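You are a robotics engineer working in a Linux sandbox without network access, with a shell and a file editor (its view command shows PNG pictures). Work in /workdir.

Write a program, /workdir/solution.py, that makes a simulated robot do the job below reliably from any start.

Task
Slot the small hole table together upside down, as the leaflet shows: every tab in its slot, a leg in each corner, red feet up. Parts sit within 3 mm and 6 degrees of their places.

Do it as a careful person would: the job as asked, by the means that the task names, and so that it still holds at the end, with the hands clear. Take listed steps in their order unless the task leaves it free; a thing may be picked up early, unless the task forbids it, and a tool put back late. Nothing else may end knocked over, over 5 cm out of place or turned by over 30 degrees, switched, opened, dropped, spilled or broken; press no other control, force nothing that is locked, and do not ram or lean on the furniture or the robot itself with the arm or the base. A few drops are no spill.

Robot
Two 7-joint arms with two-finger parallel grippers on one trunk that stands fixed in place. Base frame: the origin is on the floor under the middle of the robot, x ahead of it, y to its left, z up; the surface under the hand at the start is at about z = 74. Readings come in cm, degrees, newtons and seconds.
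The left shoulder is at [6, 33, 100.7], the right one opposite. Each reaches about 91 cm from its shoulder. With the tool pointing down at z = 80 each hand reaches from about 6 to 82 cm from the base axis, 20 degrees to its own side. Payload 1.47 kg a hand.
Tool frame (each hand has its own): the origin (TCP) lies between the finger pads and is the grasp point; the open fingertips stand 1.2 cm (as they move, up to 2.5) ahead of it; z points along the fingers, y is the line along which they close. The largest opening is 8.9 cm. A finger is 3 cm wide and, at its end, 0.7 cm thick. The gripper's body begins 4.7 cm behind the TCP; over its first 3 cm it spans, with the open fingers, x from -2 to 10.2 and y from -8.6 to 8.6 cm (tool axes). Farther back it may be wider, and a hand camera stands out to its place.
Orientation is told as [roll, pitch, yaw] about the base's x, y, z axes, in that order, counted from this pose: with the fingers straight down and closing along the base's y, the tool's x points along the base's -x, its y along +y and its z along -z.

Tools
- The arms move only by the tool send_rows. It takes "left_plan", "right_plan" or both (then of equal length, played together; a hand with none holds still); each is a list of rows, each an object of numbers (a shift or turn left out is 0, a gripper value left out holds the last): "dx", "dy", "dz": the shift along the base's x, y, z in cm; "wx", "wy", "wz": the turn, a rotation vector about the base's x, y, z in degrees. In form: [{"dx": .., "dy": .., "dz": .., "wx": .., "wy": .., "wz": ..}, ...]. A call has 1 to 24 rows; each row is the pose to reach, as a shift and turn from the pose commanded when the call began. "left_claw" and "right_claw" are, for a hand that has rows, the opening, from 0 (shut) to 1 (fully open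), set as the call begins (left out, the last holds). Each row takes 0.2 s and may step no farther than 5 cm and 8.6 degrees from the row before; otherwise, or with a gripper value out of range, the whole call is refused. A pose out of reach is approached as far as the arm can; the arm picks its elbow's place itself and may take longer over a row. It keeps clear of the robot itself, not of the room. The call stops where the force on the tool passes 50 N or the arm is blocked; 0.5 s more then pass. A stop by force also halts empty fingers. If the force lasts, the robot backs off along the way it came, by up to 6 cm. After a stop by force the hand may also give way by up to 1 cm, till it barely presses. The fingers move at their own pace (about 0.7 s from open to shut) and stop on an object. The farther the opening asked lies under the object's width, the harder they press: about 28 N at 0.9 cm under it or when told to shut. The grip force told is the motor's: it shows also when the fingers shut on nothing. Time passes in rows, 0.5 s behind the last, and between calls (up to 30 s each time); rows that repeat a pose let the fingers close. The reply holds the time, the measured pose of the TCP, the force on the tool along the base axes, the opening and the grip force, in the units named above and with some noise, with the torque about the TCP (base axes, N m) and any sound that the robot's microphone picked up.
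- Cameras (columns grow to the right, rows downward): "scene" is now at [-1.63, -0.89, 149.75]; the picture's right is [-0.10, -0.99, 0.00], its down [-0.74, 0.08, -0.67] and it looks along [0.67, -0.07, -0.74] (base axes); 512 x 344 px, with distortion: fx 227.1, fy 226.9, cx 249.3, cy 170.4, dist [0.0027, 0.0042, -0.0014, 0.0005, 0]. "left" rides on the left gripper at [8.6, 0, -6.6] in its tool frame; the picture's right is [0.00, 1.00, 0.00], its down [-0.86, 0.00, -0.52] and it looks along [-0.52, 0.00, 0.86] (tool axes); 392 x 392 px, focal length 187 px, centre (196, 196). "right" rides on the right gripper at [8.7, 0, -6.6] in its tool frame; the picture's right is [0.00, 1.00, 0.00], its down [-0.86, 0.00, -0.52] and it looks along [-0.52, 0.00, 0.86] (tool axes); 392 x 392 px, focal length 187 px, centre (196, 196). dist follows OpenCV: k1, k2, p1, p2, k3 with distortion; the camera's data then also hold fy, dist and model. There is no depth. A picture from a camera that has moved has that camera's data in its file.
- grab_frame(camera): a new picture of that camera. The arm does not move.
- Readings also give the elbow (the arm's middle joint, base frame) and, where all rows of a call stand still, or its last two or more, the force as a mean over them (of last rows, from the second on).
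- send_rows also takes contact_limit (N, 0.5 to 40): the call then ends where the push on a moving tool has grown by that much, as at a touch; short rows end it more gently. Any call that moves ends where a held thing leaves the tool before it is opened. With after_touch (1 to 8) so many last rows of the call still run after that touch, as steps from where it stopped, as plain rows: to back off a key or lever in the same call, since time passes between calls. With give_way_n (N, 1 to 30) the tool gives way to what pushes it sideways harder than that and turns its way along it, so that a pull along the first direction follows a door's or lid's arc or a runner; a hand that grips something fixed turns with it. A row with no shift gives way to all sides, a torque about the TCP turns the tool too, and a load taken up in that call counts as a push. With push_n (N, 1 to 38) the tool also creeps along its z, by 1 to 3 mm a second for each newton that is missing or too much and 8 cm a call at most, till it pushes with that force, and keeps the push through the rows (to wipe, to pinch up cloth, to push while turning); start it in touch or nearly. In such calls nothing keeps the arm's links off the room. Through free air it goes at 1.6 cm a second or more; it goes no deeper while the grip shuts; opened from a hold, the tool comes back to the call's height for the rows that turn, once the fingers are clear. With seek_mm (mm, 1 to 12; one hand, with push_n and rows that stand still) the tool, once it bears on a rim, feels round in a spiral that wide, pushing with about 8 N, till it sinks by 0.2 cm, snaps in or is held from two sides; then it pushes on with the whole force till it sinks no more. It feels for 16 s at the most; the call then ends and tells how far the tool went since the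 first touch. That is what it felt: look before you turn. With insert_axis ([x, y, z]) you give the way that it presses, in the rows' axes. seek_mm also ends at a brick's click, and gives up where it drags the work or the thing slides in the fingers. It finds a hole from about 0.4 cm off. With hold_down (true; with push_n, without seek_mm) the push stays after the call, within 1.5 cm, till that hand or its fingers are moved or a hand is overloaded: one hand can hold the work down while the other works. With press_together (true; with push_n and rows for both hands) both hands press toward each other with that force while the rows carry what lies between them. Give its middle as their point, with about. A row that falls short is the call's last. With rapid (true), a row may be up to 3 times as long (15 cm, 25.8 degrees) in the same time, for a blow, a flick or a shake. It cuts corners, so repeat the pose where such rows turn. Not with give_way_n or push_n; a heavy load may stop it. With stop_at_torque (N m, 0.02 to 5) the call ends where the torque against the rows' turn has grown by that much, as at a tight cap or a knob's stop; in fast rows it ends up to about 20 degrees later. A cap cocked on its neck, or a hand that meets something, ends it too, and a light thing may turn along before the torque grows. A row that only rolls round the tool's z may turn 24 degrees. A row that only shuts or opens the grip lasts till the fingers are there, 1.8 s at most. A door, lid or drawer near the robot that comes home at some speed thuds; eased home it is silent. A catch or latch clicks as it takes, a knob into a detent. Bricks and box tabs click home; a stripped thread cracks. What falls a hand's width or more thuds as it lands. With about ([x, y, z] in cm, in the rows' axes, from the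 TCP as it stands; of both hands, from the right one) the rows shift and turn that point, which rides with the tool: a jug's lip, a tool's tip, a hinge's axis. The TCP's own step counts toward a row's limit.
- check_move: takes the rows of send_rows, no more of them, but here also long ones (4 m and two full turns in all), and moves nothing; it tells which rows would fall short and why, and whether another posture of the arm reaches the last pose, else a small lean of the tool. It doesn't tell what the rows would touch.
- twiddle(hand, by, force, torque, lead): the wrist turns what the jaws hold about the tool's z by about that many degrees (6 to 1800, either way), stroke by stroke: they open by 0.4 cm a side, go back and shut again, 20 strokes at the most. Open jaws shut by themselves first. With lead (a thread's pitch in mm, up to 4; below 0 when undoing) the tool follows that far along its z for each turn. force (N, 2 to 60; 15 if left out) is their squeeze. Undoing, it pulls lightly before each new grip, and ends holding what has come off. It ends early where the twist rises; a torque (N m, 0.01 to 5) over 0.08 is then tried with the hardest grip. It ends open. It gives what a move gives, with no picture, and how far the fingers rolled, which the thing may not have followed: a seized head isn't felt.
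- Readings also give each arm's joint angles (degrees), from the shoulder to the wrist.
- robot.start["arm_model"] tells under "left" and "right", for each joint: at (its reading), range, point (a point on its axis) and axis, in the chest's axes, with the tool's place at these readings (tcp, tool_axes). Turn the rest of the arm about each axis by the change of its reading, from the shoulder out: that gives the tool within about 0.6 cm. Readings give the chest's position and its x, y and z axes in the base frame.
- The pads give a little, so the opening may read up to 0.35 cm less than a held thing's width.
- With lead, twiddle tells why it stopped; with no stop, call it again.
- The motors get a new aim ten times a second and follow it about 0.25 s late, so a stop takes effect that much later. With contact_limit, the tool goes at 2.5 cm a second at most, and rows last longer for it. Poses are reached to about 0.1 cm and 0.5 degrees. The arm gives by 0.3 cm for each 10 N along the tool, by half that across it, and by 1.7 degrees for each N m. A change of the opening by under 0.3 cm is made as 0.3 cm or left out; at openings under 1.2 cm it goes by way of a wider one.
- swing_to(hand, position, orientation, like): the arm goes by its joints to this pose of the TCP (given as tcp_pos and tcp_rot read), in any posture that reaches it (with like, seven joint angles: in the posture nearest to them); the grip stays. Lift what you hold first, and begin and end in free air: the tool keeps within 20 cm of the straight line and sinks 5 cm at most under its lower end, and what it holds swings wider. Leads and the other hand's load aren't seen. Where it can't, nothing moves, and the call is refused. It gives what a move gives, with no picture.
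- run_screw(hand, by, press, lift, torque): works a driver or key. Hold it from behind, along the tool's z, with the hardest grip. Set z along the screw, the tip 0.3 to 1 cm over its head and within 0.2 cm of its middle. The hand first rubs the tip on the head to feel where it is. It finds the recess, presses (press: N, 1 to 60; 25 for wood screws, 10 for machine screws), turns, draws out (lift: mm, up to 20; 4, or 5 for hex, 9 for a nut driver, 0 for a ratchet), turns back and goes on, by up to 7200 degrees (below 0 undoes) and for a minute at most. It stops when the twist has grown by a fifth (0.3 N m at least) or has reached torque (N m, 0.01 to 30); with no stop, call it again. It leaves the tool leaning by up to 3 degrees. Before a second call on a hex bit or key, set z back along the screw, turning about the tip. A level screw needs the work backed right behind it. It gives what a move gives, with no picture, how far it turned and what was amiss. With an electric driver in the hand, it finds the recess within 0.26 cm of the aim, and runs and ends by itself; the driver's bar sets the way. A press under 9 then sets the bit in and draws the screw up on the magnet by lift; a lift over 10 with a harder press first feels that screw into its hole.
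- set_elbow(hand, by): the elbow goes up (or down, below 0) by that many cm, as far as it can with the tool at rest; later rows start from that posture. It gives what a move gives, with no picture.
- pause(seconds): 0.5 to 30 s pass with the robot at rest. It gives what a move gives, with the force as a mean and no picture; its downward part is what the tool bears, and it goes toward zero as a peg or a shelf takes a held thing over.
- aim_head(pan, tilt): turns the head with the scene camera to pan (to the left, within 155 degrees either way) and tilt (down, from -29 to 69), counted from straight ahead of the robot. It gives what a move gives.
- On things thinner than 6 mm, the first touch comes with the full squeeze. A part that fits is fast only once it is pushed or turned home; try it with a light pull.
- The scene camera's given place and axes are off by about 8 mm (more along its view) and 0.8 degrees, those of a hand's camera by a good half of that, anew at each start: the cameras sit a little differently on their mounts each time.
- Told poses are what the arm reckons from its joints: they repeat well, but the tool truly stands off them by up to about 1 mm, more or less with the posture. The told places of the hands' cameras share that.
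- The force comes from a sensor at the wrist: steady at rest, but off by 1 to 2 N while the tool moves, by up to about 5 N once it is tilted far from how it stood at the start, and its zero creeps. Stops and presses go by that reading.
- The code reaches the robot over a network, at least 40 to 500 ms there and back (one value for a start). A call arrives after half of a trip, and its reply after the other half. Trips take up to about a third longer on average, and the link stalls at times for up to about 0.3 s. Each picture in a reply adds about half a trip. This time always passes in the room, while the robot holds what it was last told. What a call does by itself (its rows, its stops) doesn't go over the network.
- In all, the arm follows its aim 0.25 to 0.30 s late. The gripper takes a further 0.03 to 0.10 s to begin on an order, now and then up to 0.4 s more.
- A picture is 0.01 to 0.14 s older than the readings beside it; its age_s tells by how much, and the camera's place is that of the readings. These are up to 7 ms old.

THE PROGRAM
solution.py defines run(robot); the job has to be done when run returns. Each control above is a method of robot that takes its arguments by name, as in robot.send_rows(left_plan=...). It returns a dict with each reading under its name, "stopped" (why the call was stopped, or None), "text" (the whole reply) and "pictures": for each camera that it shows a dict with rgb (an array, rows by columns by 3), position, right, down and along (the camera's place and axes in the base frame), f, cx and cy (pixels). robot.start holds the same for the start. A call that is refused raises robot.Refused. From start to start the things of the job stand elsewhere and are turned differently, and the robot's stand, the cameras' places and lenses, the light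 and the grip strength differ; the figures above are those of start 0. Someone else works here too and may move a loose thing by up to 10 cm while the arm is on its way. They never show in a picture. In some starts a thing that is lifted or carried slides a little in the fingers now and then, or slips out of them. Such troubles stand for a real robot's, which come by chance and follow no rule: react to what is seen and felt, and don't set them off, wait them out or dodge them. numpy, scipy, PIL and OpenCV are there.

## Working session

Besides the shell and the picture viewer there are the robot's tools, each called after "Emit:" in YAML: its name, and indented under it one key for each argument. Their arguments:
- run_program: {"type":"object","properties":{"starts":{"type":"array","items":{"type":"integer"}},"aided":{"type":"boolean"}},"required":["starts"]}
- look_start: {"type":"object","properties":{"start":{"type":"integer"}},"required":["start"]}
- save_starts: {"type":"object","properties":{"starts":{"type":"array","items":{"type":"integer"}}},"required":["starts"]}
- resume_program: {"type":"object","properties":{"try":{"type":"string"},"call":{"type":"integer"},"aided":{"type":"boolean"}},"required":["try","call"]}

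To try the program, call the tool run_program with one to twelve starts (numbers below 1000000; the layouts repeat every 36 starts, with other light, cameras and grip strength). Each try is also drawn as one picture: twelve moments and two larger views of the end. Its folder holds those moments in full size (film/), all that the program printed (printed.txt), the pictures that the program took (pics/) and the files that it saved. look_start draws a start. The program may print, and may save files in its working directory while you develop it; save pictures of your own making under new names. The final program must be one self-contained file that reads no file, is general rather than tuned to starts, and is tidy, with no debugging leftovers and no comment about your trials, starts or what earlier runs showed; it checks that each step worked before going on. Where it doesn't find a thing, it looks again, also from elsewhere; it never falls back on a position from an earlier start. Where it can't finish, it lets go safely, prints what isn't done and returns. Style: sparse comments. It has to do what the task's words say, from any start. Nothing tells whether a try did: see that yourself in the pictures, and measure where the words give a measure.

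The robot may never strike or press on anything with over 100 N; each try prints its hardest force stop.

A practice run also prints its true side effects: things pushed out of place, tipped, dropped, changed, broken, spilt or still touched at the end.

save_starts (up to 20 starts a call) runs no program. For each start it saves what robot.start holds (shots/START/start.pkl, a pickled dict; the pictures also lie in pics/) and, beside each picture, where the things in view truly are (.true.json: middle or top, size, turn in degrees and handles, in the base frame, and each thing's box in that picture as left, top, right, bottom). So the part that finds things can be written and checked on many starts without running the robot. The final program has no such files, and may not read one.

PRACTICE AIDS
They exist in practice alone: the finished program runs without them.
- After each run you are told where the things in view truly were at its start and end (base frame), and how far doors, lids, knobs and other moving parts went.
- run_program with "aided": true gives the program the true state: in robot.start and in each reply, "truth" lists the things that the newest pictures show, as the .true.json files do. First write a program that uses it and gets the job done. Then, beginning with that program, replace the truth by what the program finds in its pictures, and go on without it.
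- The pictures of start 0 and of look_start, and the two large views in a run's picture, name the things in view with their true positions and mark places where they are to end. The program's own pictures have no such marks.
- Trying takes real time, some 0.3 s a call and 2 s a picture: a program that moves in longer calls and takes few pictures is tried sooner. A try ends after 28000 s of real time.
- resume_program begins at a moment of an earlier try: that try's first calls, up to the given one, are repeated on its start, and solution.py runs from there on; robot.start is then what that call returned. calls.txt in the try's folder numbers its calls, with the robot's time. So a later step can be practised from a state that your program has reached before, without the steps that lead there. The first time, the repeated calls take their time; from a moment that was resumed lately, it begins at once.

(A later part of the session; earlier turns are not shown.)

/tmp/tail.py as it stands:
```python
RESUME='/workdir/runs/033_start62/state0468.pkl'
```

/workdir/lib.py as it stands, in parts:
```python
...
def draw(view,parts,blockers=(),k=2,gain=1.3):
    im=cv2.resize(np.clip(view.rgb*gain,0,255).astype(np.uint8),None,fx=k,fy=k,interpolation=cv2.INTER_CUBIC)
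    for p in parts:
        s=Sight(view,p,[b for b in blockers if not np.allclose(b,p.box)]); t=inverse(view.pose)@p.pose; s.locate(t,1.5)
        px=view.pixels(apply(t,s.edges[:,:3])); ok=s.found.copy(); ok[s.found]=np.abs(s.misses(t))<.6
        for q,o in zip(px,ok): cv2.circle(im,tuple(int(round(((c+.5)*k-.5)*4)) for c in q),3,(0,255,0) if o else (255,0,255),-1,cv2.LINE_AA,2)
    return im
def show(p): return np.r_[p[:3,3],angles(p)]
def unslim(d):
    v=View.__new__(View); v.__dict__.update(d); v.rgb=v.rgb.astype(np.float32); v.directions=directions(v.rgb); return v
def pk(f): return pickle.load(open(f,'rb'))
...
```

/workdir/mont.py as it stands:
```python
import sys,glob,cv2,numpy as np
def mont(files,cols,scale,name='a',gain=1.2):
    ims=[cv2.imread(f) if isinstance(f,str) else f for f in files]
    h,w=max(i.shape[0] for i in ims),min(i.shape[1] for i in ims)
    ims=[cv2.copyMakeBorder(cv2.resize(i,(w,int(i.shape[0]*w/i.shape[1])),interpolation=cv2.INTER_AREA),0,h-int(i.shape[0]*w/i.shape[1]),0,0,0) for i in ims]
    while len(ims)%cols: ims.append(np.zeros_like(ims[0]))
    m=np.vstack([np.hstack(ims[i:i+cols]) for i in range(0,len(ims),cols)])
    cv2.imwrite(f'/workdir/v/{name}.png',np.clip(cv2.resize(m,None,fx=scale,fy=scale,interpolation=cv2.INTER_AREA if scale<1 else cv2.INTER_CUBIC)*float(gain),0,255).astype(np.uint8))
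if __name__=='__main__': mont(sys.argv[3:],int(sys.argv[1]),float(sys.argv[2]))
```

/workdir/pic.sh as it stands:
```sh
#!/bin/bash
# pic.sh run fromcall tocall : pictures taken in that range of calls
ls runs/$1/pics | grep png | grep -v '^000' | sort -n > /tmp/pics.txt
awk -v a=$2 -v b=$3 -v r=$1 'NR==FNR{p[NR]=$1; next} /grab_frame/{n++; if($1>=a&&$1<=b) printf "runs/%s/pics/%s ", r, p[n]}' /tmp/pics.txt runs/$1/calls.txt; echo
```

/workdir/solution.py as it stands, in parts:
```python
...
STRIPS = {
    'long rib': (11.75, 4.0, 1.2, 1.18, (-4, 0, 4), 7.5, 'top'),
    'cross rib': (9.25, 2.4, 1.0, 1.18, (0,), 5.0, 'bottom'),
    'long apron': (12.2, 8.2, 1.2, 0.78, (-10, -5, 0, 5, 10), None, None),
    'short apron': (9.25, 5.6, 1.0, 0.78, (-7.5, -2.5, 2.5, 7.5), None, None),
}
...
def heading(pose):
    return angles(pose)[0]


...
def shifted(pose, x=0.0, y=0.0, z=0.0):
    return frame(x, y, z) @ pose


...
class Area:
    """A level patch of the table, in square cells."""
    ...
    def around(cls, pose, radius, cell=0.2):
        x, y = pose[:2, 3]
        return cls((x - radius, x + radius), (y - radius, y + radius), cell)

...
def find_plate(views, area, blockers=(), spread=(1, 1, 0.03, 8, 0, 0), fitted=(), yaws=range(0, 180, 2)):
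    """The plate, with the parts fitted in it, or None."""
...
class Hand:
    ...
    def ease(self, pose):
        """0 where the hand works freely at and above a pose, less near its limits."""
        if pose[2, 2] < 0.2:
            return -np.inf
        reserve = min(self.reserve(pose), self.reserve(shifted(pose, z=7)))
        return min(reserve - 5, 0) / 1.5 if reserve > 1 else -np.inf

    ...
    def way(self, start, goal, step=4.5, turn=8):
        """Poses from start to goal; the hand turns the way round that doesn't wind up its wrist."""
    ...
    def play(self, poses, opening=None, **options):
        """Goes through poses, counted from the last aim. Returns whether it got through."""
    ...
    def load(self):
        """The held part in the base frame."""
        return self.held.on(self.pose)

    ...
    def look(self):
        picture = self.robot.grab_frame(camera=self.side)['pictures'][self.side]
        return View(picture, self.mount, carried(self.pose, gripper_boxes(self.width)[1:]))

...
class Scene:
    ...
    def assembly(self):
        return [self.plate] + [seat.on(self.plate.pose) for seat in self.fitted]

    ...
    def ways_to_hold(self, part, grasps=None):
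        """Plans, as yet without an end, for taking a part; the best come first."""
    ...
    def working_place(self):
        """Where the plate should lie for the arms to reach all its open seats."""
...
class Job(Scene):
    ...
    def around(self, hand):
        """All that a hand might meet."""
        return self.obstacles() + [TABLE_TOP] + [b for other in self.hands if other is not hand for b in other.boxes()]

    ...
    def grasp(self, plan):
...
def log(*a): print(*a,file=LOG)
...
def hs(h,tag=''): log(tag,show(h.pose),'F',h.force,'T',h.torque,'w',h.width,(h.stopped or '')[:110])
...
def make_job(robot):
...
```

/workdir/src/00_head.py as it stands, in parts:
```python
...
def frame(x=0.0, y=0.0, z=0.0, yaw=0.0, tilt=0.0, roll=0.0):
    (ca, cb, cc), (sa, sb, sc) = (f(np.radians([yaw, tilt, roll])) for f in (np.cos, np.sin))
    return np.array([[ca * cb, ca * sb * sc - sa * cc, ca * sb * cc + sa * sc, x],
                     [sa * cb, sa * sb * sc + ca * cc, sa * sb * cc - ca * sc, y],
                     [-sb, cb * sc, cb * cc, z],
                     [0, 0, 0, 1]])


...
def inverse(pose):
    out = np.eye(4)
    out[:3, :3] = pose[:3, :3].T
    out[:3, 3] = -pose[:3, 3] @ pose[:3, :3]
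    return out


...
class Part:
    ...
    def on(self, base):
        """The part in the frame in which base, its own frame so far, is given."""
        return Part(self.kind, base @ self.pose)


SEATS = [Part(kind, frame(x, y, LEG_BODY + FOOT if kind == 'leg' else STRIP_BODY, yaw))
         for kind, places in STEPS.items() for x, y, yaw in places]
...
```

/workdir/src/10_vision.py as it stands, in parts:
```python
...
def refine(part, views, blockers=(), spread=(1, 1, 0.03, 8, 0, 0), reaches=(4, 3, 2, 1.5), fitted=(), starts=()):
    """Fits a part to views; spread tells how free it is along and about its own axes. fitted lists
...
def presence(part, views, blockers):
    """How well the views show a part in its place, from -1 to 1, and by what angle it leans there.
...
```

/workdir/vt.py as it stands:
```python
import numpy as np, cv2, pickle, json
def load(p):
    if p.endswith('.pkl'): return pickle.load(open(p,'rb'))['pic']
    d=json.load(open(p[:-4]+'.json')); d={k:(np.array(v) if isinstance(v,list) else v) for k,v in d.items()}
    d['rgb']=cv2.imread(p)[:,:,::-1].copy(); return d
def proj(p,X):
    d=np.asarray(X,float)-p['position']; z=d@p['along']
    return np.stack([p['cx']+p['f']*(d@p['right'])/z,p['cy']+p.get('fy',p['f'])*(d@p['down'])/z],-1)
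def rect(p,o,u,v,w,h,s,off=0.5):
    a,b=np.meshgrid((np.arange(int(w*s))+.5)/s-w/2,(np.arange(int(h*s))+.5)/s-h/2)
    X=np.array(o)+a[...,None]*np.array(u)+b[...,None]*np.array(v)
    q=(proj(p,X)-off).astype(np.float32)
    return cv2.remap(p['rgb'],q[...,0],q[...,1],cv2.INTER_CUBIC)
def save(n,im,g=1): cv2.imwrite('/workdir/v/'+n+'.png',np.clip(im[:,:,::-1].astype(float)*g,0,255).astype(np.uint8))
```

View /workdir/v/a.png

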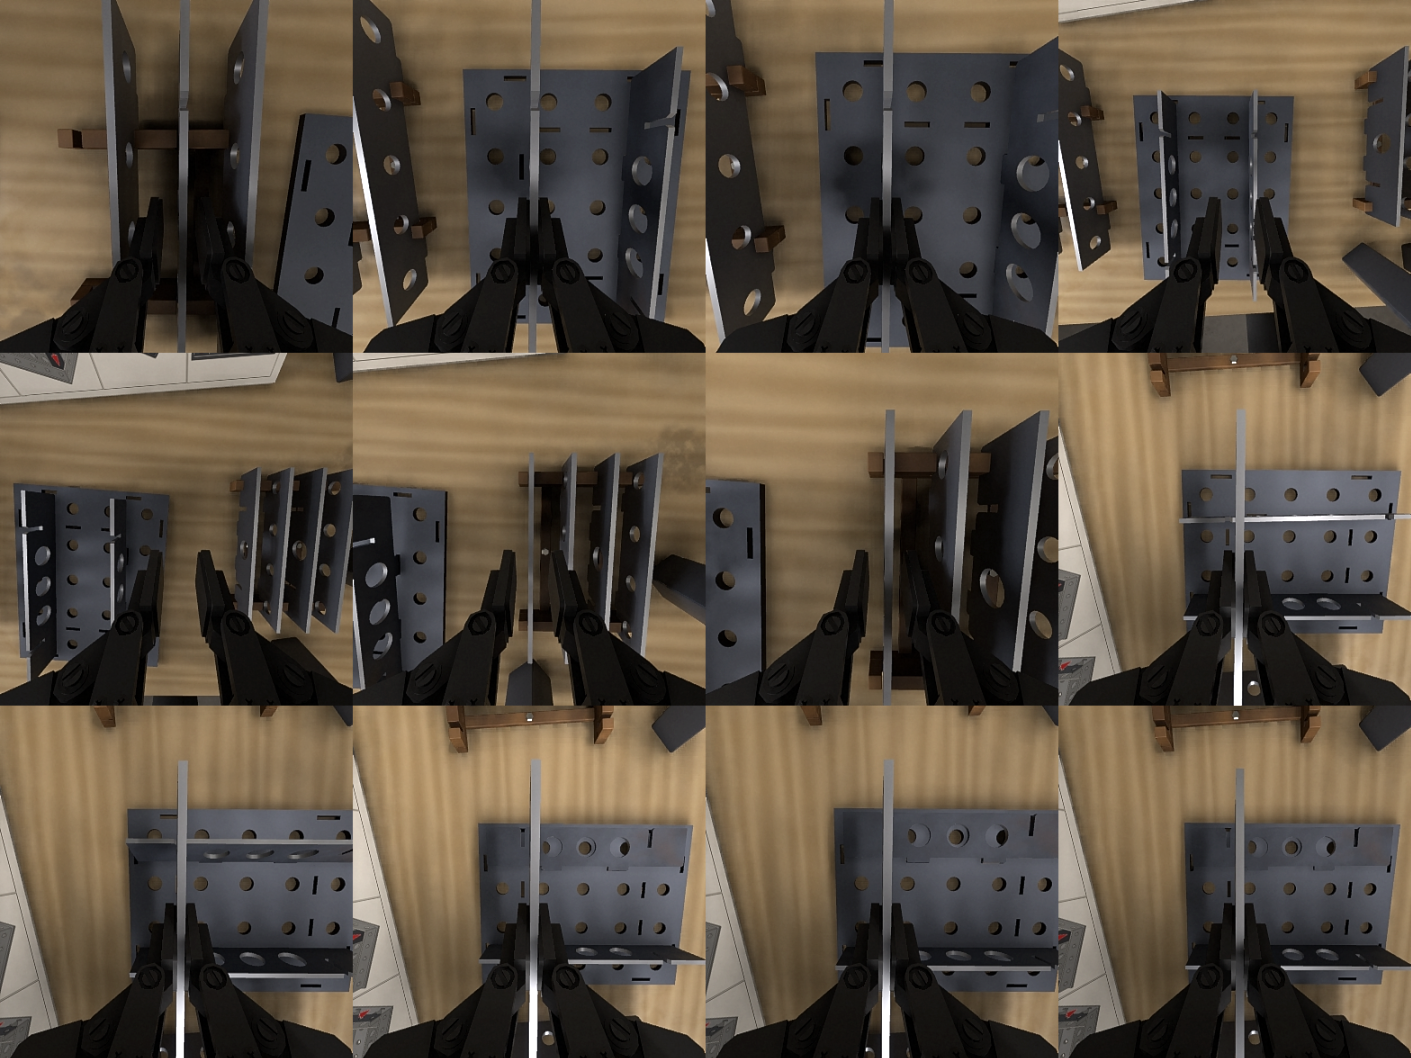

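```bash
cd /workdir && cat src/11_stray.py; ls runs/035_start1025/look*; grep -h -A1 "dragged" runs/03[0-5]*/log.txt | grep -v "^--" | cut -c1-140
```

```text
def clues(view, known, on_table):
    """What a view shows beyond the known parts, in four layers: two for the directions of edges,
    one for grey where table should be (below 0 for wood), and one for red."""
    size = view.rgb.shape[1::-1]
    grid = np.stack(np.meshgrid(*(np.arange(1, n, 2) - 0.5 for n in size)), -1)
    ground = view.on_level(grid.reshape(-1, 2), TABLE + 0.05)
    boxes = [part.box for part in known]

    def enlarged(mask, margin):
        mask = cv2.resize(mask.reshape(grid.shape[:2]).astype(np.uint8), size)
        return cv2.erode(mask, np.ones((margin, margin)))

    free = enlarged(~hidden(view.pose[:3, 3], ground, view.blockers), 7)
    open_ground = enlarged(~hidden(view.pose[:3, 3], ground, boxes), 3)
    table = enlarged(on_table(ground), 3) * free
    shade = np.log(cv2.GaussianBlur(view.rgb, (0, 0), 0.8) + 15)
    warmth = shade[..., 0] - shade[..., 2]
    wood = np.percentile(warmth[table * open_ground > 0], 60) if (table * open_ground).any() else 0.5
    red = is_red(view)
    grey = np.clip((wood - 0.25 - warmth) / 0.1, -1, 1) * ~red
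    edges = table * cv2.dilate((grey >= 0).astype(np.uint8), np.ones((5, 5)))
    for part in known:
        lines = EDGES[part.kind][view.shows(apply(part.pose, EDGES[part.kind][:, :3]), boxes)]
        ends = [view.project(apply(part.pose, lines[:, :3] + side * lines[:, 3:6])) for side in (-0.3, 0.3)]
        cv2.polylines(edges, np.rint(np.stack(ends, 1)).astype(np.int32), False, 0, 3)
    edges = edges * directions(200 * shade)
    layers = edges.real, edges.imag, np.where(grey > 0, open_ground * table, free) * grey, red * open_ground
    return np.dstack(layers).astype(np.float32)


def surface(kind):
    """Points on a part's grey body and on its red foot."""
    if kind == 'leg':
        body = list(itertools.product((-1.4, 1.4), (-1.4, 1.4), np.arange(-10.4, -1, 1.1)))
        return np.array(body), np.c_[circle(0, 0, 1.2, count=8)[:, :2], np.full(8, -0.2)]
    end, _, _, radius, holes, *_ = STRIPS[kind]
    body = [(x, 0, z) for x in np.linspace(0.4 - end, end - 0.4, int(1.4 * end)) for z in (-0.4, -2.25, -4.1)
            if z != -2.25 or np.abs(np.subtract(holes, x)).min() > radius + 0.3]
    return np.array(body), np.zeros((0, 3))


class Stray:
    """Looks for a part that may lie anyhow: random guesses at its pose climb toward the clues."""

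    def __init__(self, kind, views, known, on_table):
        self.kind, self.views = kind, views
        self.boxes = [part.box for part in known]
        self.clues = [clues(view, known, on_table) for view in views]
        self.rng = np.random.default_rng(0)
        shape = Part(kind, frame()).box
        self.centre, self.half = shape[:3, 3], shape[3, :3]

    def guesses(self, near, radius, count):
        rng = self.rng
        roll = rng.choice([0, 90, -90], count) + rng.uniform(-60, 60, count) * (rng.random(count) < 0.4)
        tilt = rng.uniform(-45, 45, count) * (rng.random(count) < 0.35) * (self.kind != 'leg')
        turns = Rotation.from_euler('ZYX', np.c_[rng.uniform(0, 360, count), tilt, roll], degrees=True).as_matrix()
        heights = TABLE + rng.choice([0.3, 0.3, 0.3, 1.5, 3, 5.2], count) + np.abs(turns[:, 2]) @ self.half
        return turns, np.c_[near[:2] + rng.uniform(-radius, radius, (count, 2)), heights]

    def scores(self, turns, centres, layers, step):
        edges = EDGES[self.kind]
        edges = edges[(edges[:, 7] < 0.5) | (self.kind == 'leg')][::step]
        body, foot = surface(self.kind)
        points = (np.vstack([edges[:, :3], body, foot]) - self.centre).T.astype(np.float32)
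        first, second = len(edges), len(edges) + len(body)
        total = 0
        for view, layer in zip(self.views, layers):
            turn = (view.pose[:3, :3].T @ turns).astype(np.float32)
            x, y, z = (turn @ points + apply(inverse(view.pose), centres)[..., None].astype(np.float32)).swapaxes(0, 1)
            x, y = x / np.maximum(z, 1), y / np.maximum(z, 1)
            (fx, fy), (cx, cy) = view.focal.tolist(), view.centre.tolist()
            shown = cv2.remap(layer, x * fx + cx, y * fy + cy, cv2.INTER_LINEAR)
            dx, dy, dz = (turn @ edges[:, 3:6].T.astype(np.float32)).swapaxes(0, 1)
            dx, dy = dx - x[:, :first] * dz, dy - y[:, :first] * dz
            fitting = (shown[:, :first, 0] * (dy * dy - dx * dx) - shown[:, :first, 1] * 2 * dx * dy)
            total += (fitting / (dx * dx + dy * dy + 0.05)).mean(1)
            total += shown[:, first:second, 2].mean(1) * 0.5 + shown[:, second:, 3].sum(1) * 0.04
        return total / len(self.views)

    def part(self, turn, centre):
        pose = frame(*centre - turn @ self.centre)
        pose[:3, :3] = turn
        return Part(self.kind, pose)

    def climb(self, turns, centres, layers, step, size):
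        rng, half = self.rng, self.half
        score = self.scores(turns, centres, layers, step)
        swing = 35 / np.hypot(np.roll(half, 1), np.roll(half, 2))
        for _ in range(100):
            scale = size * rng.choice([0.3, 1, 2]) * (rng.random((len(turns), 6)) < 0.6)
            change = rng.normal(0, 1, scale.shape) * scale * np.r_[0.3 + half / 15, swing]
            flip = np.diag([1, -1, -1]) if rng.random() < 0.1 else np.eye(3)
            turned = turns @ flip @ Rotation.from_rotvec(change[:, 3:], degrees=True).as_matrix()
            moved = centres + (turns @ change[:, :3, None])[..., 0]
            moved[:, 2] = np.maximum(moved[:, 2], TABLE - 0.2 + np.abs(turned[:, 2]) @ half)
            new = self.scores(turned, moved, layers, step)
            better = new > score
            turns[better], centres[better], score[better] = turned[better], moved[better], new[better]
        return score

    def candidates(self, near, radius):
        turns, centres = self.guesses(near, radius, 150000)
        for blur, count, step in ((5, 800, 4), (2.5, 250, 2), (1.2, 60, 1)):
            layers = [cv2.GaussianBlur(clue, (0, 0), blur) * np.float32([1 + blur / 2] * 2 + [1, 1]) for clue in self.clues]
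            score = np.concatenate([self.scores(turns[i:i + 3000], centres[i:i + 3000], layers, step)
                                    for i in range(0, len(turns), 3000)])
            best = self.distinct(turns, centres, score, count, 0.3 + blur / 4)
            if not best:
                return []
            turns, centres = turns[best], centres[best]
            score = self.climb(turns, centres, layers, step, blur / 5)
        return [self.part(turns[i], centres[i]) for i in self.distinct(turns, centres, score, 8, 0.6)]

    def distinct(self, turns, centres, score, count, overlap):
        """The best guesses that differ from each other and don't lie inside known parts."""
        order = np.argsort(-score)[:4 * count + 60]
        keys = np.rint(np.c_[centres[order] / 1.5, 3 * turns[order, :, 2]])
        order = order[np.sort(np.unique(keys, axis=0, return_index=True)[1])][:2 * count + 30]
        return [i for i in order if clearance([self.part(turns[i], centres[i]).box], self.boxes) > -overlap][:count]

    def settle(self, part):
        """Fits the part closely: square to the table if it looks so, else at any slant."""
        free = refit(part, self.views, self.boxes, (0.3, 0.3, 0.3, 3, 3, 4))
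        if not free.support:
            return free
        free = refine(free, self.views, self.boxes, (0.2, 0.2, 0.2, 2, 2, 3), (2, 1.5))
        up = free.pose[2, :3]
        axis = np.round(up)
        if up @ axis < np.cos(np.radians(10)) or np.abs(axis).sum() != 1:
            return free
        level = frame()
        level[:3, :3] = Rotation.from_rotvec(np.cross(axis, up)).as_matrix()
        level = free.pose @ frame(*self.centre) @ level @ frame(*-self.centre)
        level = refit(Part(part.kind, level), self.views, self.boxes, (0.3, 0.3, 0.3, *3 * np.abs(axis[::-1])))
        return level if level.support > free.support - 0.04 else free

    def find(self, near, hints=(), radius=14):
        """The likely parts, each with a merit; hints are parts at poses worth a look."""
        found = list(hints) + self.candidates(near, radius)
        if self.kind == 'leg':
            found += [Part('leg', part.pose @ frame(z=-LEG_BODY - 2 * FOOT, roll=180)) for part in found]
        found = [self.settle(part) for part in found]
        layers = [cv2.GaussianBlur(clue, (0, 0), 1.2) * np.float32([1.6, 1.6, 1, 1]) for clue in self.clues]
        for part in found:
            part.score = self.scores(part.pose[None, :3, :3], part.centre[None], layers, 1)[0]
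            part.merit = part.score * part.support ** 2
        self.found = found  # dev
        return [part for part in found if part.support > 0.5 and part.count > 70 and part.merit > 0.1]
runs/035_start1025/look001.pkl
runs/035_start1025/look002.pkl
runs/035_start1025/look003.pkl
runs/035_start1025/look004.pkl
runs/035_start1025/look005.pkl
runs/035_start1025/look006.pkl
runs/035_start1025/look007.pkl
runs/035_start1025/look008.pkl
runs/035_start1025/look009.pkl
runs/035_start1025/look010.pkl
runs/035_start1025/look011.pkl
runs/035_start1025/look012.pkl
runs/035_start1025/look013.pkl
runs/035_start1025/look014.pkl
runs/035_start1025/look015.pkl
runs/035_start1025/look016.pkl
runs/035_start1025/look017.pkl
runs/035_start1025/look018.pkl
runs/035_start1025/look019.pkl
runs/035_start1025/look020.pkl
runs/035_start1025/look021.pkl
runs/035_start1025/look022.pkl
runs/035_start1025/look023.pkl
runs/035_start1025/look024.pkl
runs/035_start1025/look025.pkl
runs/035_start1025/look026.pkl
runs/035_start1025/look027.pkl
runs/035_start1025/look028.pkl
runs/035_start1025/look029.pkl
runs/035_start1025/look030.pkl
runs/035_start1025/look031.pkl
   dragged [57.16  6.09 78.53 95.   25.   -0.6 ] F [3.8 0.7 0.5] T [ 0.17 -0.15  0.08] w 0.4 
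   plate [62.27  6.44 74.66 95.38] 0.86 337
   dragged [57.18  6.14 78.45 94.9  24.4  -0.9 ] F [ 4.3  0.9 -0.6] T [ 0.21 -0.01  0.03] w 0.4 
   plate [62.34  6.65 74.61 95.4 ] 0.78 304
   dragged [52.2   7.98 78.61 88.9  25.1  -0.6 ] F [4.9 4.2 2.3] T [-0.06 -0.1   0.22] w 0.41 
   plate [57.11  8.06 74.65 89.6 ] 0.92 370
   dragged [ 59.67  -7.2   78.38 173.1   25.3   -0.8 ] F [2.7 6.3 0.9] T [ 0.15 -0.13 -0.25] w 0.42 
   plate [ 60.1   -2.15  74.6  172.96] 0.31 136
   dragged [58.57 17.   78.73 88.7  25.5  -0.8 ] F [3.2 1.  3.2] T [-0.15 -0.19 -0.01] w 0.41 
   plate [63.65 16.75 74.64 89.06] 0.97 390
   dragged [57.12  6.28 78.62 89.3  25.3  -0.5 ] F [ 3.1 -1.2  1.6] T [-0.21 -0.15 -0.15] w 0.42 
   plate [62.09  6.28 74.64 89.48] 0.41 156
   dragged [ 60.07   7.16  78.59 177.3   25.6   -0.6 ] F [ 2.9 -1.2 -0.6] T [-0.03 -0.16 -0.45] w 0.4 
   plate [ 60.22  12.23  74.62 176.95] 0.27 110
   dragged [56.91 12.42 78.7  88.7  24.8  -0.6 ] F [5.  1.7 4.2] T [ 0.04 -0.18  0.12] w 0.4 
   plate [61.92 12.35 74.6  89.3 ] 0.92 359
```

```bash
cd /workdir && sed -n 1,260p src/10_vision.py
```

```text
# ---------------------------------------------------------------- vision

def directions(picture):
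    """Edge directions as complex numbers of twice their normal's angle, from 0 (faint) to 1 in size."""
    slope = cv2.Sobel(picture, -1, 1, 0) + 1j * cv2.Sobel(picture, -1, 0, 1)
    return (slope ** 2).sum(2) / ((np.abs(slope) ** 2).sum(2) + 70 ** 2)


class View:
    """A picture with its camera. mount holds that camera's offset from its told place."""

    def __init__(self, picture, mount=None, blockers=()):
        self.rgb = np.asarray(picture['rgb'], np.float32)
        self.directions = directions(self.rgb)
        self.told = np.eye(4)
        axes = np.column_stack([picture[key] for key in ('right', 'down', 'along')])
        self.told[:3] = np.c_[Rotation.from_matrix(axes).as_matrix(), picture['position']]
        self.focal = np.array([picture['f'], picture.get('fy', picture['f'])])
        self.centre = np.array([picture['cx'], picture['cy']]) - 0.5
        self.radial = np.asarray(picture.get('dist', (0, 0)))[:2]
        self.mount = np.zeros(6) if mount is None else mount
        self.blockers = list(blockers)

    @property
    def pose(self):
        return self.told @ frame(*self.mount)

    def pixels(self, points):
        """Where points of the camera's frame fall in the picture."""
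        flat = points[..., :2] / np.maximum(points[..., 2:], 0.1)
        square = np.minimum((flat ** 2).sum(-1, keepdims=True), 4)
        return flat * (1 + square * (self.radial[0] + square * self.radial[1])) * self.focal + self.centre

    def project(self, points):
        return self.pixels(apply(inverse(self.pose), points))

    def on_level(self, pixel, z):
        pose = self.pose
        ray = (pixel - self.centre) / self.focal @ pose[:3, :2].T + pose[:3, 2]
        return pose[:3, 3] + ray * (z - pose[2, 3]) / np.minimum(ray[..., 2:], -1e-3)

    def shows(self, points, blockers=()):
        pixels = self.project(points)
        seen = ((pixels > 3) & (pixels < np.array(self.rgb.shape[1::-1]) - 4)).all(1)
        seen[seen] = ~hidden(self.pose[:3, 3], points[seen], self.blockers + list(blockers))
        return seen

    def colours(self, pixels):
        rows = np.clip(pixels, -9, 999).astype(np.float32).reshape(len(pixels), -1, 2)
        found = cv2.remap(self.rgb, rows, None, cv2.INTER_CUBIC, borderMode=cv2.BORDER_REPLICATE)
        return found.reshape(pixels.shape[:-1] + (3,))


class Sight:
    """The edges of a part that one view shows."""

    def __init__(self, view, part, blockers=()):
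        edges = EDGES[part.kind]
        self.view = view
        to_camera = inverse(view.pose) @ part.pose
        sight = inverse(to_camera)[:3, 3] - edges[:, :3]
        face, wall = ((sight * edges[:, i:i + 3]).sum(1) > 0 for i in (6, 9))
        self.edges = edges
        pixels, normals = self.normals(to_camera)
        below = view.pixels(apply(to_camera, edges[:, :3] - edges[:, 6:9] * edges[:, 12:13]))
        width = np.abs(((below - pixels) * normals).sum(1))
        keep = edges[np.arange(len(edges)), 13 + face + 2 * wall] > 0
        # A wall that is only a pixel wide blurs into its edge.
        keep &= ~(wall & (width > 0.3) & (width < 1.5))
        # Seen edge on, a strip shows only its top.
        if part.kind in STRIPS:
            keep &= (np.abs(sight[:, 1]) > 0.06 * np.linalg.norm(sight, axis=1)) | (edges[:, 2] > -0.01)
        self.edges = edges[keep & view.shows(apply(part.pose, edges[:, :3]), blockers)]

    def normals(self, to_camera):
        pixels = self.view.pixels(apply(to_camera, self.edges[:, :3]))
        along = self.view.pixels(apply(to_camera, self.edges[:, :3] + 0.01 * self.edges[:, 3:6])) - pixels
        along /= np.linalg.norm(along, axis=1, keepdims=True) + 1e-12
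        return pixels, along[:, ::-1] * [1, -1]

    def likeness(self, to_camera):
        """For each edge, from -1 to 1, how well the picture shows it right where it is expected."""
        pixels, normals = self.normals(to_camera)
        shown = map_coordinates(self.view.directions, pixels.T[::-1], order=1)
        return (shown * (normals @ [1, -1j]) ** 2).real

    def locate(self, to_camera, reach):
        """Finds each edge within reach pixels of where it is expected."""
        self.found = np.zeros(len(self.edges), bool)
        self.pixels, self.across = self.normals(to_camera)
        if not len(self.edges):
            return
        steps = np.arange(-reach - 1, reach + 1.01, 0.25)
        grid = (self.pixels[:, None, None] + steps[:, None, None] * self.across[:, None, None]
                + np.array([[-1], [0], [1]]) * (self.across[:, ::-1] * [1, -1])[:, None, None])
        # Blur is even on both sides of an edge only in linear light.
        light = np.maximum(self.view.colours(grid).mean(2), 1) ** 2.2
        profile = light / (2.2 * light.mean((1, 2), keepdims=True) ** (1.2 / 2.2))
        slope, steps = np.linalg.norm(profile[:, 4:] - profile[:, :-4], axis=2), steps[2:-2]
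        before, here, after = slope[:, :-2], slope[:, 1:-1], slope[:, 2:]
        merit = here * (here >= before) * (here > after) * np.exp(-(steps[1:-1] / reach) ** 2)
        best = np.arange(len(merit)), merit.argmax(1)
        bend = np.minimum(before[best] - 2 * here[best] + after[best], -1e-6)
        offset = steps[1:-1][best[1]] + 0.125 * (before[best] - after[best]) / bend
        self.found = merit[best] > 8
        self.pixels = self.pixels + offset[:, None] * self.across

    def misses(self, to_camera):
        expected = self.view.pixels(apply(to_camera, self.edges[self.found, :3]))
        return ((self.pixels[self.found] - expected) * self.across[self.found]).sum(1)


def fit(sights, transforms, spread, reaches=(4, 3, 2, 1.5), located=False):
    """Finds the small offsets x, about spread in size, at which the part-to-camera transforms(x)
    lay the sights on their pictures. Returns x, and the share and count of edges that agree."""
    spread = np.asarray(spread, float)
    x = np.zeros(len(spread))

    def misses(offsets):
        return np.concatenate([s.misses(t) for s, t in zip(sights, transforms(offsets * spread))])

    for reach in reaches:
        if not located:
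            for sight, transform in zip(sights, transforms(x * spread)):
                sight.locate(transform, reach)
        miss = misses(x)
        slopes = np.column_stack([(misses(x + d) - miss) / 0.01 for d in 0.01 * np.eye(len(x))])
        change = np.zeros(len(x))
        for _ in range(6):
            weight = 4 / (1 + ((miss + slopes @ change) / (0.2 * reach)) ** 2)
            weighted = slopes.T * weight
            change = -np.linalg.solve(weighted @ slopes + np.eye(len(x)), weighted @ miss + x)
        x += change
    for sight, transform in zip(sights, transforms(x * spread)):
        sight.count = int((np.abs(sight.misses(transform)) < 0.6).sum())
    count = sum(sight.count for sight in sights)
    return x * spread, count / max(1, sum(len(sight.edges) for sight in sights)), count


def refine(part, views, blockers=(), spread=(1, 1, 0.03, 8, 0, 0), reaches=(4, 3, 2, 1.5), fitted=(), starts=()):
    """Fits a part to views; spread tells how free it is along and about its own axes. fitted lists
    the parts that ride on it, and starts further offsets to begin from."""
    places = [frame()] + [seat.pose for seat in fitted]
    group = [part] + [seat.on(part.pose) for seat in fitted]
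    boxes = [member.box for member in group]
    sights = [Sight(view, member, list(blockers) + boxes[:i] + boxes[i + 1:])
              for view in views for i, member in enumerate(group)]
    best = None
    for start in (frame(), *starts):
        to_cameras = [inverse(view.pose) @ part.pose @ start for view in views]
        x, support, count = fit(sights, lambda x: [to_camera @ frame(*x) @ place for to_camera in to_cameras
                                                   for place in places], spread, reaches)
        if best is None or count > 1.1 * best.count:
            best = Part(part.kind, part.pose @ start @ frame(*x))
            best.support, best.count, best.sights = support, count, sights
            best.counts = [sight.count for sight in sights]
    return best


def leaning(roll):
    return frame(z=-STRIP_BODY, roll=roll) @ frame(z=STRIP_BODY)


def refit(part, views, blockers, spread):
    """Fits a part from several starts, since neighbouring edges are easily taken for each other."""
    starts = [frame(y=0.35), frame(y=-0.35)]
    if part.kind == 'leg':
        starts += [frame(0.35), frame(-0.35)]
    else:
        starts += [leaning(roll) for roll in (8, -8) if spread[5]]
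        starts += [frame(x) for x in (0.7, -0.7, 1.4, -1.4, 2.1, -2.1) if spread[0] > 0.3]
    seen = refine(part, views, blockers, spread, starts=starts)
    seen.support *= not lacks_foot(seen, views, blockers)
    return seen


def presence(part, views, blockers):
    """How well the views show a part in its place, from -1 to 1, and by what angle it leans there.
    None if they show too little of that place."""
    sights = [Sight(view, part, blockers) for view in views]
    if sum(len(sight.edges) for sight in sights) < 30:
        return None

    def likeness(offset):
        return np.concatenate([s.likeness(inverse(s.view.pose) @ part.pose @ offset) for s in sights]).mean()

    best, lean = max((likeness(leaning(roll)), roll) for roll in ([0] if part.kind == 'leg' else range(-16, 17)))
    raised = max(likeness(frame(z=z, tilt=tilt)) for z, tilt in ((0.5, 0), (0.3, 2), (0.3, -2)))
    return best * (raised < best + 0.05 and not lacks_foot(part, views, blockers)), lean


class Area:
    """A level patch of the table, in square cells."""

    def __init__(self, xs, ys, cell=0.2):
        self.cell = cell
        self.points = np.stack(np.meshgrid(np.arange(*xs, cell), np.arange(*ys, cell)), -1)

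    @classmethod
    def around(cls, pose, radius, cell=0.2):
        x, y = pose[:2, 3]
        return cls((x - radius, x + radius), (y - radius, y + radius), cell)

    def picture(self, view, z, blockers=()):
        """The view as seen from straight above at height z, and which cells it shows."""
        points = np.dstack([self.points, np.full(self.points.shape[:2], z)])
        coarse = points[::3, ::3]
        seen = view.shows(coarse.reshape(-1, 3), blockers).reshape(coarse.shape[:2]).astype(np.uint8)
        seen = cv2.resize(seen, points.shape[1::-1], interpolation=cv2.INTER_NEAREST)
        return view.colours(view.project(points)), cv2.erode(seen, np.ones((5, 5))) > 0

    def directions(self, views, z, blockers=()):
        total, count = 0, 0
        for view in views:
            picture, seen = self.picture(view, z, blockers)
            total = total + seen * directions(picture)
            count = count + seen
        return total / np.maximum(count, 1)

    def search(self, views, z, outline, yaws, count, apart, blockers=()):
        """The poses at height z at which a flat outline lies best on the views' edges."""
        size = self.points.shape[:2]
        pad = int(np.abs(outline[:, :2]).max() * 1.5 / self.cell)
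        shape = [fft.next_fast_len(n + pad) for n in size]
        spectrum = fft.fft2(self.directions(views, z, blockers).astype(np.complex64), shape)
        best, best_yaw = np.full(size, -1.0), np.zeros(size)
        for yaw in yaws:
            spin = np.exp(1j * np.radians(yaw))
            at = -(outline[:, :2] @ [1, 1j]) * spin / self.cell
            stamp = np.zeros(shape, np.complex64)
            np.add.at(stamp, (np.rint(at.imag).astype(int), np.rint(at.real).astype(int)),
                      -np.conj((outline[:, 2:] @ [1, 1j]) * spin) ** 2 / len(outline))
            score = fft.ifft2(spectrum * fft.fft2(stamp)).real[:size[0], :size[1]]
            best_yaw[score > best] = yaw
            best = np.maximum(best, score)
        found = []
        for _ in range(count):
            cell = np.unravel_index(best.argmax(), size)
            pose = frame(*self.points[cell], z, best_yaw[cell])
            found.append((pose, best[cell]))
            local = np.abs((self.points - pose[:2, 3]) @ pose[:2, :2])
            best[(local < apart).all(2)] = -1
        return found

    def bare_table(self, views, blockers):
        """For each cell, how far it lies from anything that is neither table nor among the blockers."""
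        votes = np.zeros(self.points.shape[:2])
        for view in views:
            picture, seen = self.picture(view, TABLE, [grown(b, 0.6) for b in blockers])
            # Seen at a slant, a table's side would pass for its top.
            seen &= np.linalg.norm(self.points - view.pose[:2, 3], axis=2) < 0.75 * (view.pose[2, 3] - TABLE)
            shade = np.log(cv2.GaussianBlur(picture, (0, 0), 0.7).clip(0) + 8)
            tint = shade - shade[..., 1:2] * (1, 0, 1)
            warm = seen & (tint[..., 0] - tint[..., 2] > 0.3)
            if warm.sum() > 100:
                wood = (np.abs(tint - np.median(tint[warm], 0)) < (0.12, 0.7, 0.2)).all(2)
                votes += seen * np.where(wood, 1.1, -1)
        bare = votes > 0
        for b in blockers:
```

```bash
cd /workdir && grep -h -B8 -A2 "dragged" runs/03[0-5]*/log.txt | grep -E "drag|SEARCHED" | cut -c1-110; grep -l dragged runs/03[0-5]*/log.txt; python3 mont.py 3 1.2 $(./pic.sh 035_start1025 82 98 | tr ' ' '\n' | sed -n '1p;3,4p') $(./pic.sh 035_start1016 82 102 | tr ' ' '\n' | sed -n '1p;3,4p')
```

```text
drag to [61.47  6.14 74.6  94.78]
   dragged [57.16  6.09 78.53 95.   25.   -0.6 ] F [3.8 0.7 0.5] T [ 0.17 -0.15  0.08] w 0.4 
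drag to [61.49  6.2  74.6  94.77]
   dragged [57.18  6.14 78.45 94.9  24.4  -0.9 ] F [ 4.3  0.9 -0.6] T [ 0.21 -0.01  0.03] w 0.4 
drag to [56.57  7.55 74.6  88.5 ]
   dragged [52.2   7.98 78.61 88.9  25.1  -0.6 ] F [4.9 4.2 2.3] T [-0.06 -0.1   0.22] w 0.41 
drag to [ 59.66  -2.91  74.6  173.22]
   dragged [ 59.67  -7.2   78.38 173.1   25.3   -0.8 ] F [2.7 6.3 0.9] T [ 0.15 -0.13 -0.25] w 0.42 
   PLATE SEARCHED [ 61.65  -2.36  74.61 172.99  -0.     0.  ]
drag to [63.05 16.87 74.6  88.94]
   dragged [58.57 17.   78.73 88.7  25.5  -0.8 ] F [3.2 1.  3.2] T [-0.15 -0.19 -0.01] w 0.41 
drag to [61.87  6.67 74.6  89.88]
   dragged [57.12  6.28 78.62 89.3  25.3  -0.5 ] F [ 3.1 -1.2  1.6] T [-0.21 -0.15 -0.15] w 0.42 
   PLATE SEARCHED [62.08  5.78 74.64 89.5  -0.    0.  ]
drag to [ 59.79  12.12  74.6  178.43]
   dragged [ 60.07   7.16  78.59 177.3   25.6   -0.6 ] F [ 2.9 -1.2 -0.6] T [-0.03 -0.16 -0.45] w 0.4 
   PLATE SEARCHED [ 61.71  12.1   74.71 175.91  -0.     0.  ]
drag to [61.32 12.07 74.6  88.63]
   dragged [56.91 12.42 78.7  88.7  24.8  -0.6 ] F [5.  1.7 4.2] T [ 0.04 -0.18  0.12] w 0.4 
runs/030_start98/log.txt
runs/033_start62/log.txt
runs/035_start1012/log.txt
runs/035_start1016/log.txt
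runs/035_start1017/log.txt
runs/035_start1018/log.txt
runs/035_start1025/log.txt
runs/035_start1027/log.txt
```

View /workdir/v/a.png

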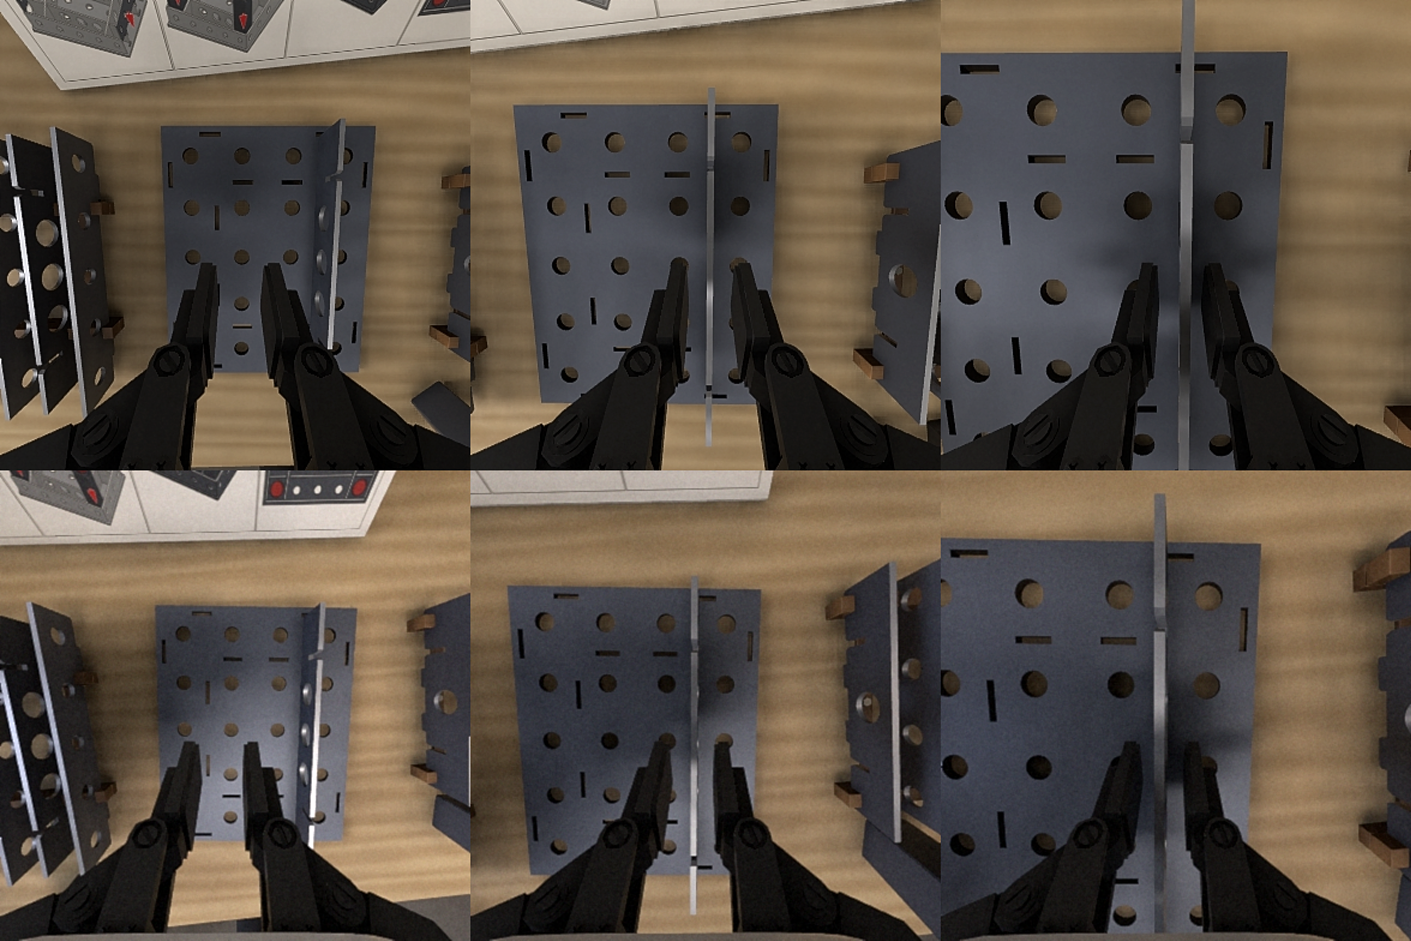

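```bash
cd /workdir && cat > t22.py <<'EOF'
from lib import *
from mont import mont
ims=[]
for r,ls in (('035_start1025',(3,5)),('035_start1016',(3,5,6))):
  for l in ls:
    d=pk(f'runs/{r}/look{l:03d}.pkl'); v=unslim(d['view'])
    held=Part(d['held'][0],d['hand']@d['held'][1])
    pl=refine(Part('plate',d['plate']),[v],[held.box],(0.5,0.5,0.03,3,0,0))
    parts=[pl]
    for i in d['fitted']:
        p=SEATS[i].on(pl.pose)
        st=[frame(x,0,z,tilt=t) for x in (-2,-1.5,-1,-.5,0,.5,1,1.5,2) for z,t in ((0,0),(.5,0),(.3,3),(.3,-3))]
        s=refine(p,[v],[held.box],(.3,.2,.2,1,1,2),starts=st)
        print(r,l,i,show(inverse(p.pose)@s.pose),round(s.support,2),s.count,'presence',presence(p,[v],[held.box]))
        parts.append(s)
    ims.append(draw(v,parts,[held.box],k=2)[...,::-1])
mont(ims[:2]+ims[2:4],2,0.8,gain=1)
EOF
python3 t22.py
```

```text
035_start1025 3 0 [ 0.18 -0.07  0.42  1.2   1.93 -0.44] 0.85 141 presence (np.float64(0.38181829033766246), -4)
035_start1025 5 0 [-0.07 -0.06  0.02  1.32  0.2  -0.02] 1.0 63 presence (np.float64(0.5350738849136422), -1)
035_start1025 5 1 [ 0.03 -0.01  0.05  0.03  0.06  0.05] 0.88 97 presence (np.float64(0.736051539292686), 0)
035_start1016 3 0 [ 0.07  0.22  0.04 -0.1  -0.21 -2.69] 0.47 82 presence (np.float64(0.6754191482314286), -8)
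035_start1016 5 0 [-0.03  0.33 -0.02 -0.3  -0.57 -1.45] 0.39 51 presence (np.float64(0.4963620528525016), -9)
035_start1016 5 1 [-0.04 -0.03 -0.01  0.01 -0.06  0.01] 0.95 60 presence (np.float64(0.8461091726589117), 0)
035_start1016 6 0 [0.06 0.01 0.01 0.13 0.19 0.07] 0.69 90 presence (np.float64(0.5343582983405276), 0)
035_start1016 6 1 [ 0.01 -0.01 -0.01 -0.03 -0.04  0.01] 0.95 60 presence (np.float64(0.8371530153460447), 0)
```

View /workdir/v/a.png

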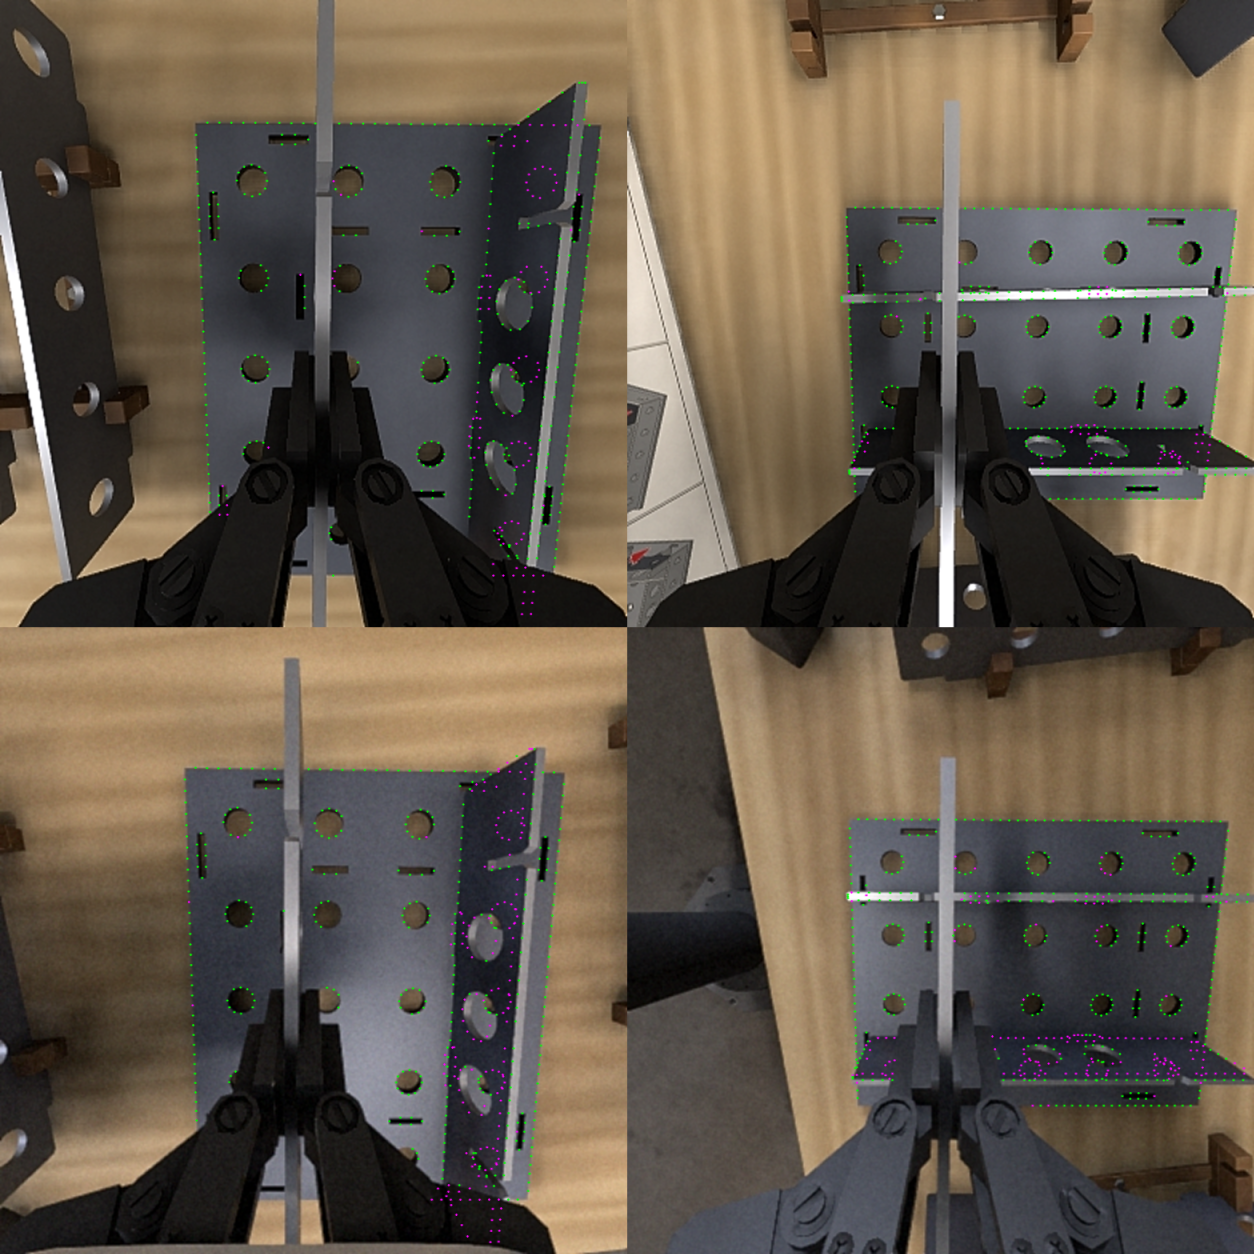

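```bash
cd /workdir && cat rs.sh build.sh; cat > x_drag.py <<'EOF'

def run(robot):
    job = make_job(robot)
    goal = job.working_place()
    shift = (goal - job.plate.pose)[:2, 3]
    ways = [way._replace(merit=way.merit + way.hand.ease(shifted(way.start @ way.grasp.hold, *shift)))
            for part in job.assembly() if part.kind in STRIPS for way in job.ways_to_hold(part)]
    plan = max(ways, key=lambda way: way.merit)
    hand = plan.hand
    job.grasp(plan)
    start = hand.aim
    for k in range(0, 11):
        end = shifted(start, *shift * k / 10, -0.01 * k)
        hand.play([end])
        hs(hand, 'k%d' % k)
        v = hand.look()
        s = refine(hand.load(), [v], (), (.5, .1, .2, 1, 2, 1), starts=[frame(x) for x in (-1.5,-1,-.5,.5,1,1.5)])
        p = find_plate([v], Area.around(job.plate.pose, 28), [s.box], yaws=heading(job.plate.pose) + np.arange(-10, 11, 2))
        log('    rib in hand', show(inverse(hand.load().pose) @ s.pose), round(s.support, 2), 'plate', p and show(p.pose)[:4])
EOF
./rs.sh 035_start1025 82 x_drag.py; tail -5 solution.py
```

```text
#!/bin/bash
# rs.sh run call [extra python] : build with a resume state
cd /workdir; printf "RESUME='/workdir/runs/%s/state%04d.pkl'\n%s\n" $1 $2 "$3" > /tmp/tail.py; ./build.sh devtail.py /tmp/tail.py
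#!/bin/bash
# usage: build.sh [tail files]
cd /workdir; cat src/[0-3]*.py "$@" > solution.py; python3 -m py_compile solution.py && wc -l solution.py
2094 solution.py
            raise
    job.step=guarded
    return job
RESUME='/workdir/runs/035_start1025/state0082.pkl'
x_drag.py
```

```bash
cd /workdir && ./rs.sh 035_start1025 82 "$(cat x_drag.py)"
```

```text
2112 solution.py
```

Emit:
resume_program:
  try: "035_start1025"
  call: 82

```text
start 1025: the program ran to its end; ended at 204 s after 32 calls; force stops 0; side effects: ht rib0 is still touched; picture: runs/036_start1025/film.png
truly, at the start (base frame, cm): slotted hole plate middle [67.8, 10.8, 74.3], turned -1.0 degrees; long rib middle [67.0, 37.6, 76.9], turned 0.0 degrees; long apron middle [67.0, 34.2, 76.9], turned 0.0 degrees; long rib middle [67.0, 30.8, 76.9], turned 0.0 degrees; long apron middle [67.0, 27.4, 76.9], turned 0.0 degrees; cross rib middle [67.0, -8.4, 76.9], turned 0.0 degrees; short apron middle [67.0, -11.8, 76.9], turned 0.0 degrees; cross rib middle [67.0, -15.2, 76.9], turned 0.0 degrees; short apron middle [67.0, -18.6, 76.9], turned 0.0 degrees; square tube leg middle [90.3, -21.5, 79.5], turned -76.0 degrees; square tube leg middle [64.0, -24.7, 79.5], turned -50.0 degrees; square tube leg middle [50.6, -16.6, 79.5], turned -81.0 degrees; square tube leg middle [50.4, -8.4, 79.5], turned -142.0 degrees; blue plug middle [64.7, 54.3, 74.8], turned -90.0 degrees; blue hose middle [53.5, 59.6, 74.5]
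truly, at the end (base frame, cm): slotted hole plate middle [61.1, 12.2, 74.3], turned -3.0 degrees; long rib middle [60.8, 7.2, 76.8], turned -2.0 degrees; long apron middle [67.0, 34.2, 76.9], turned 0.0 degrees; long rib middle [67.0, 30.8, 76.9], turned 0.0 degrees; long apron middle [67.0, 27.4, 76.9], turned 0.0 degrees; cross rib middle [67.0, -8.4, 76.9], turned 0.0 degrees; short apron middle [67.0, -11.8, 76.9], turned 0.0 degrees; cross rib middle [67.0, -15.2, 76.9], turned 0.0 degrees; short apron middle [67.0, -18.6, 76.9], turned 0.0 degrees; square tube leg middle [90.3, -21.5, 79.5], turned -76.0 degrees; square tube leg middle [64.0, -24.7, 79.5], turned -50.0 degrees; square tube leg middle [50.6, -16.6, 79.5], turned -81.0 degrees; square tube leg middle [50.4, -8.4, 79.5], turned -142.0 degrees; leaflet middle [95.5, 9.8, 87.3], turned -85.0 degrees; knurled nut middle [57.6, -48.0, 74.8], turned -90.0 degrees; knurled nut middle [57.6, -55.0, 74.8], turned -90.0 degrees
```

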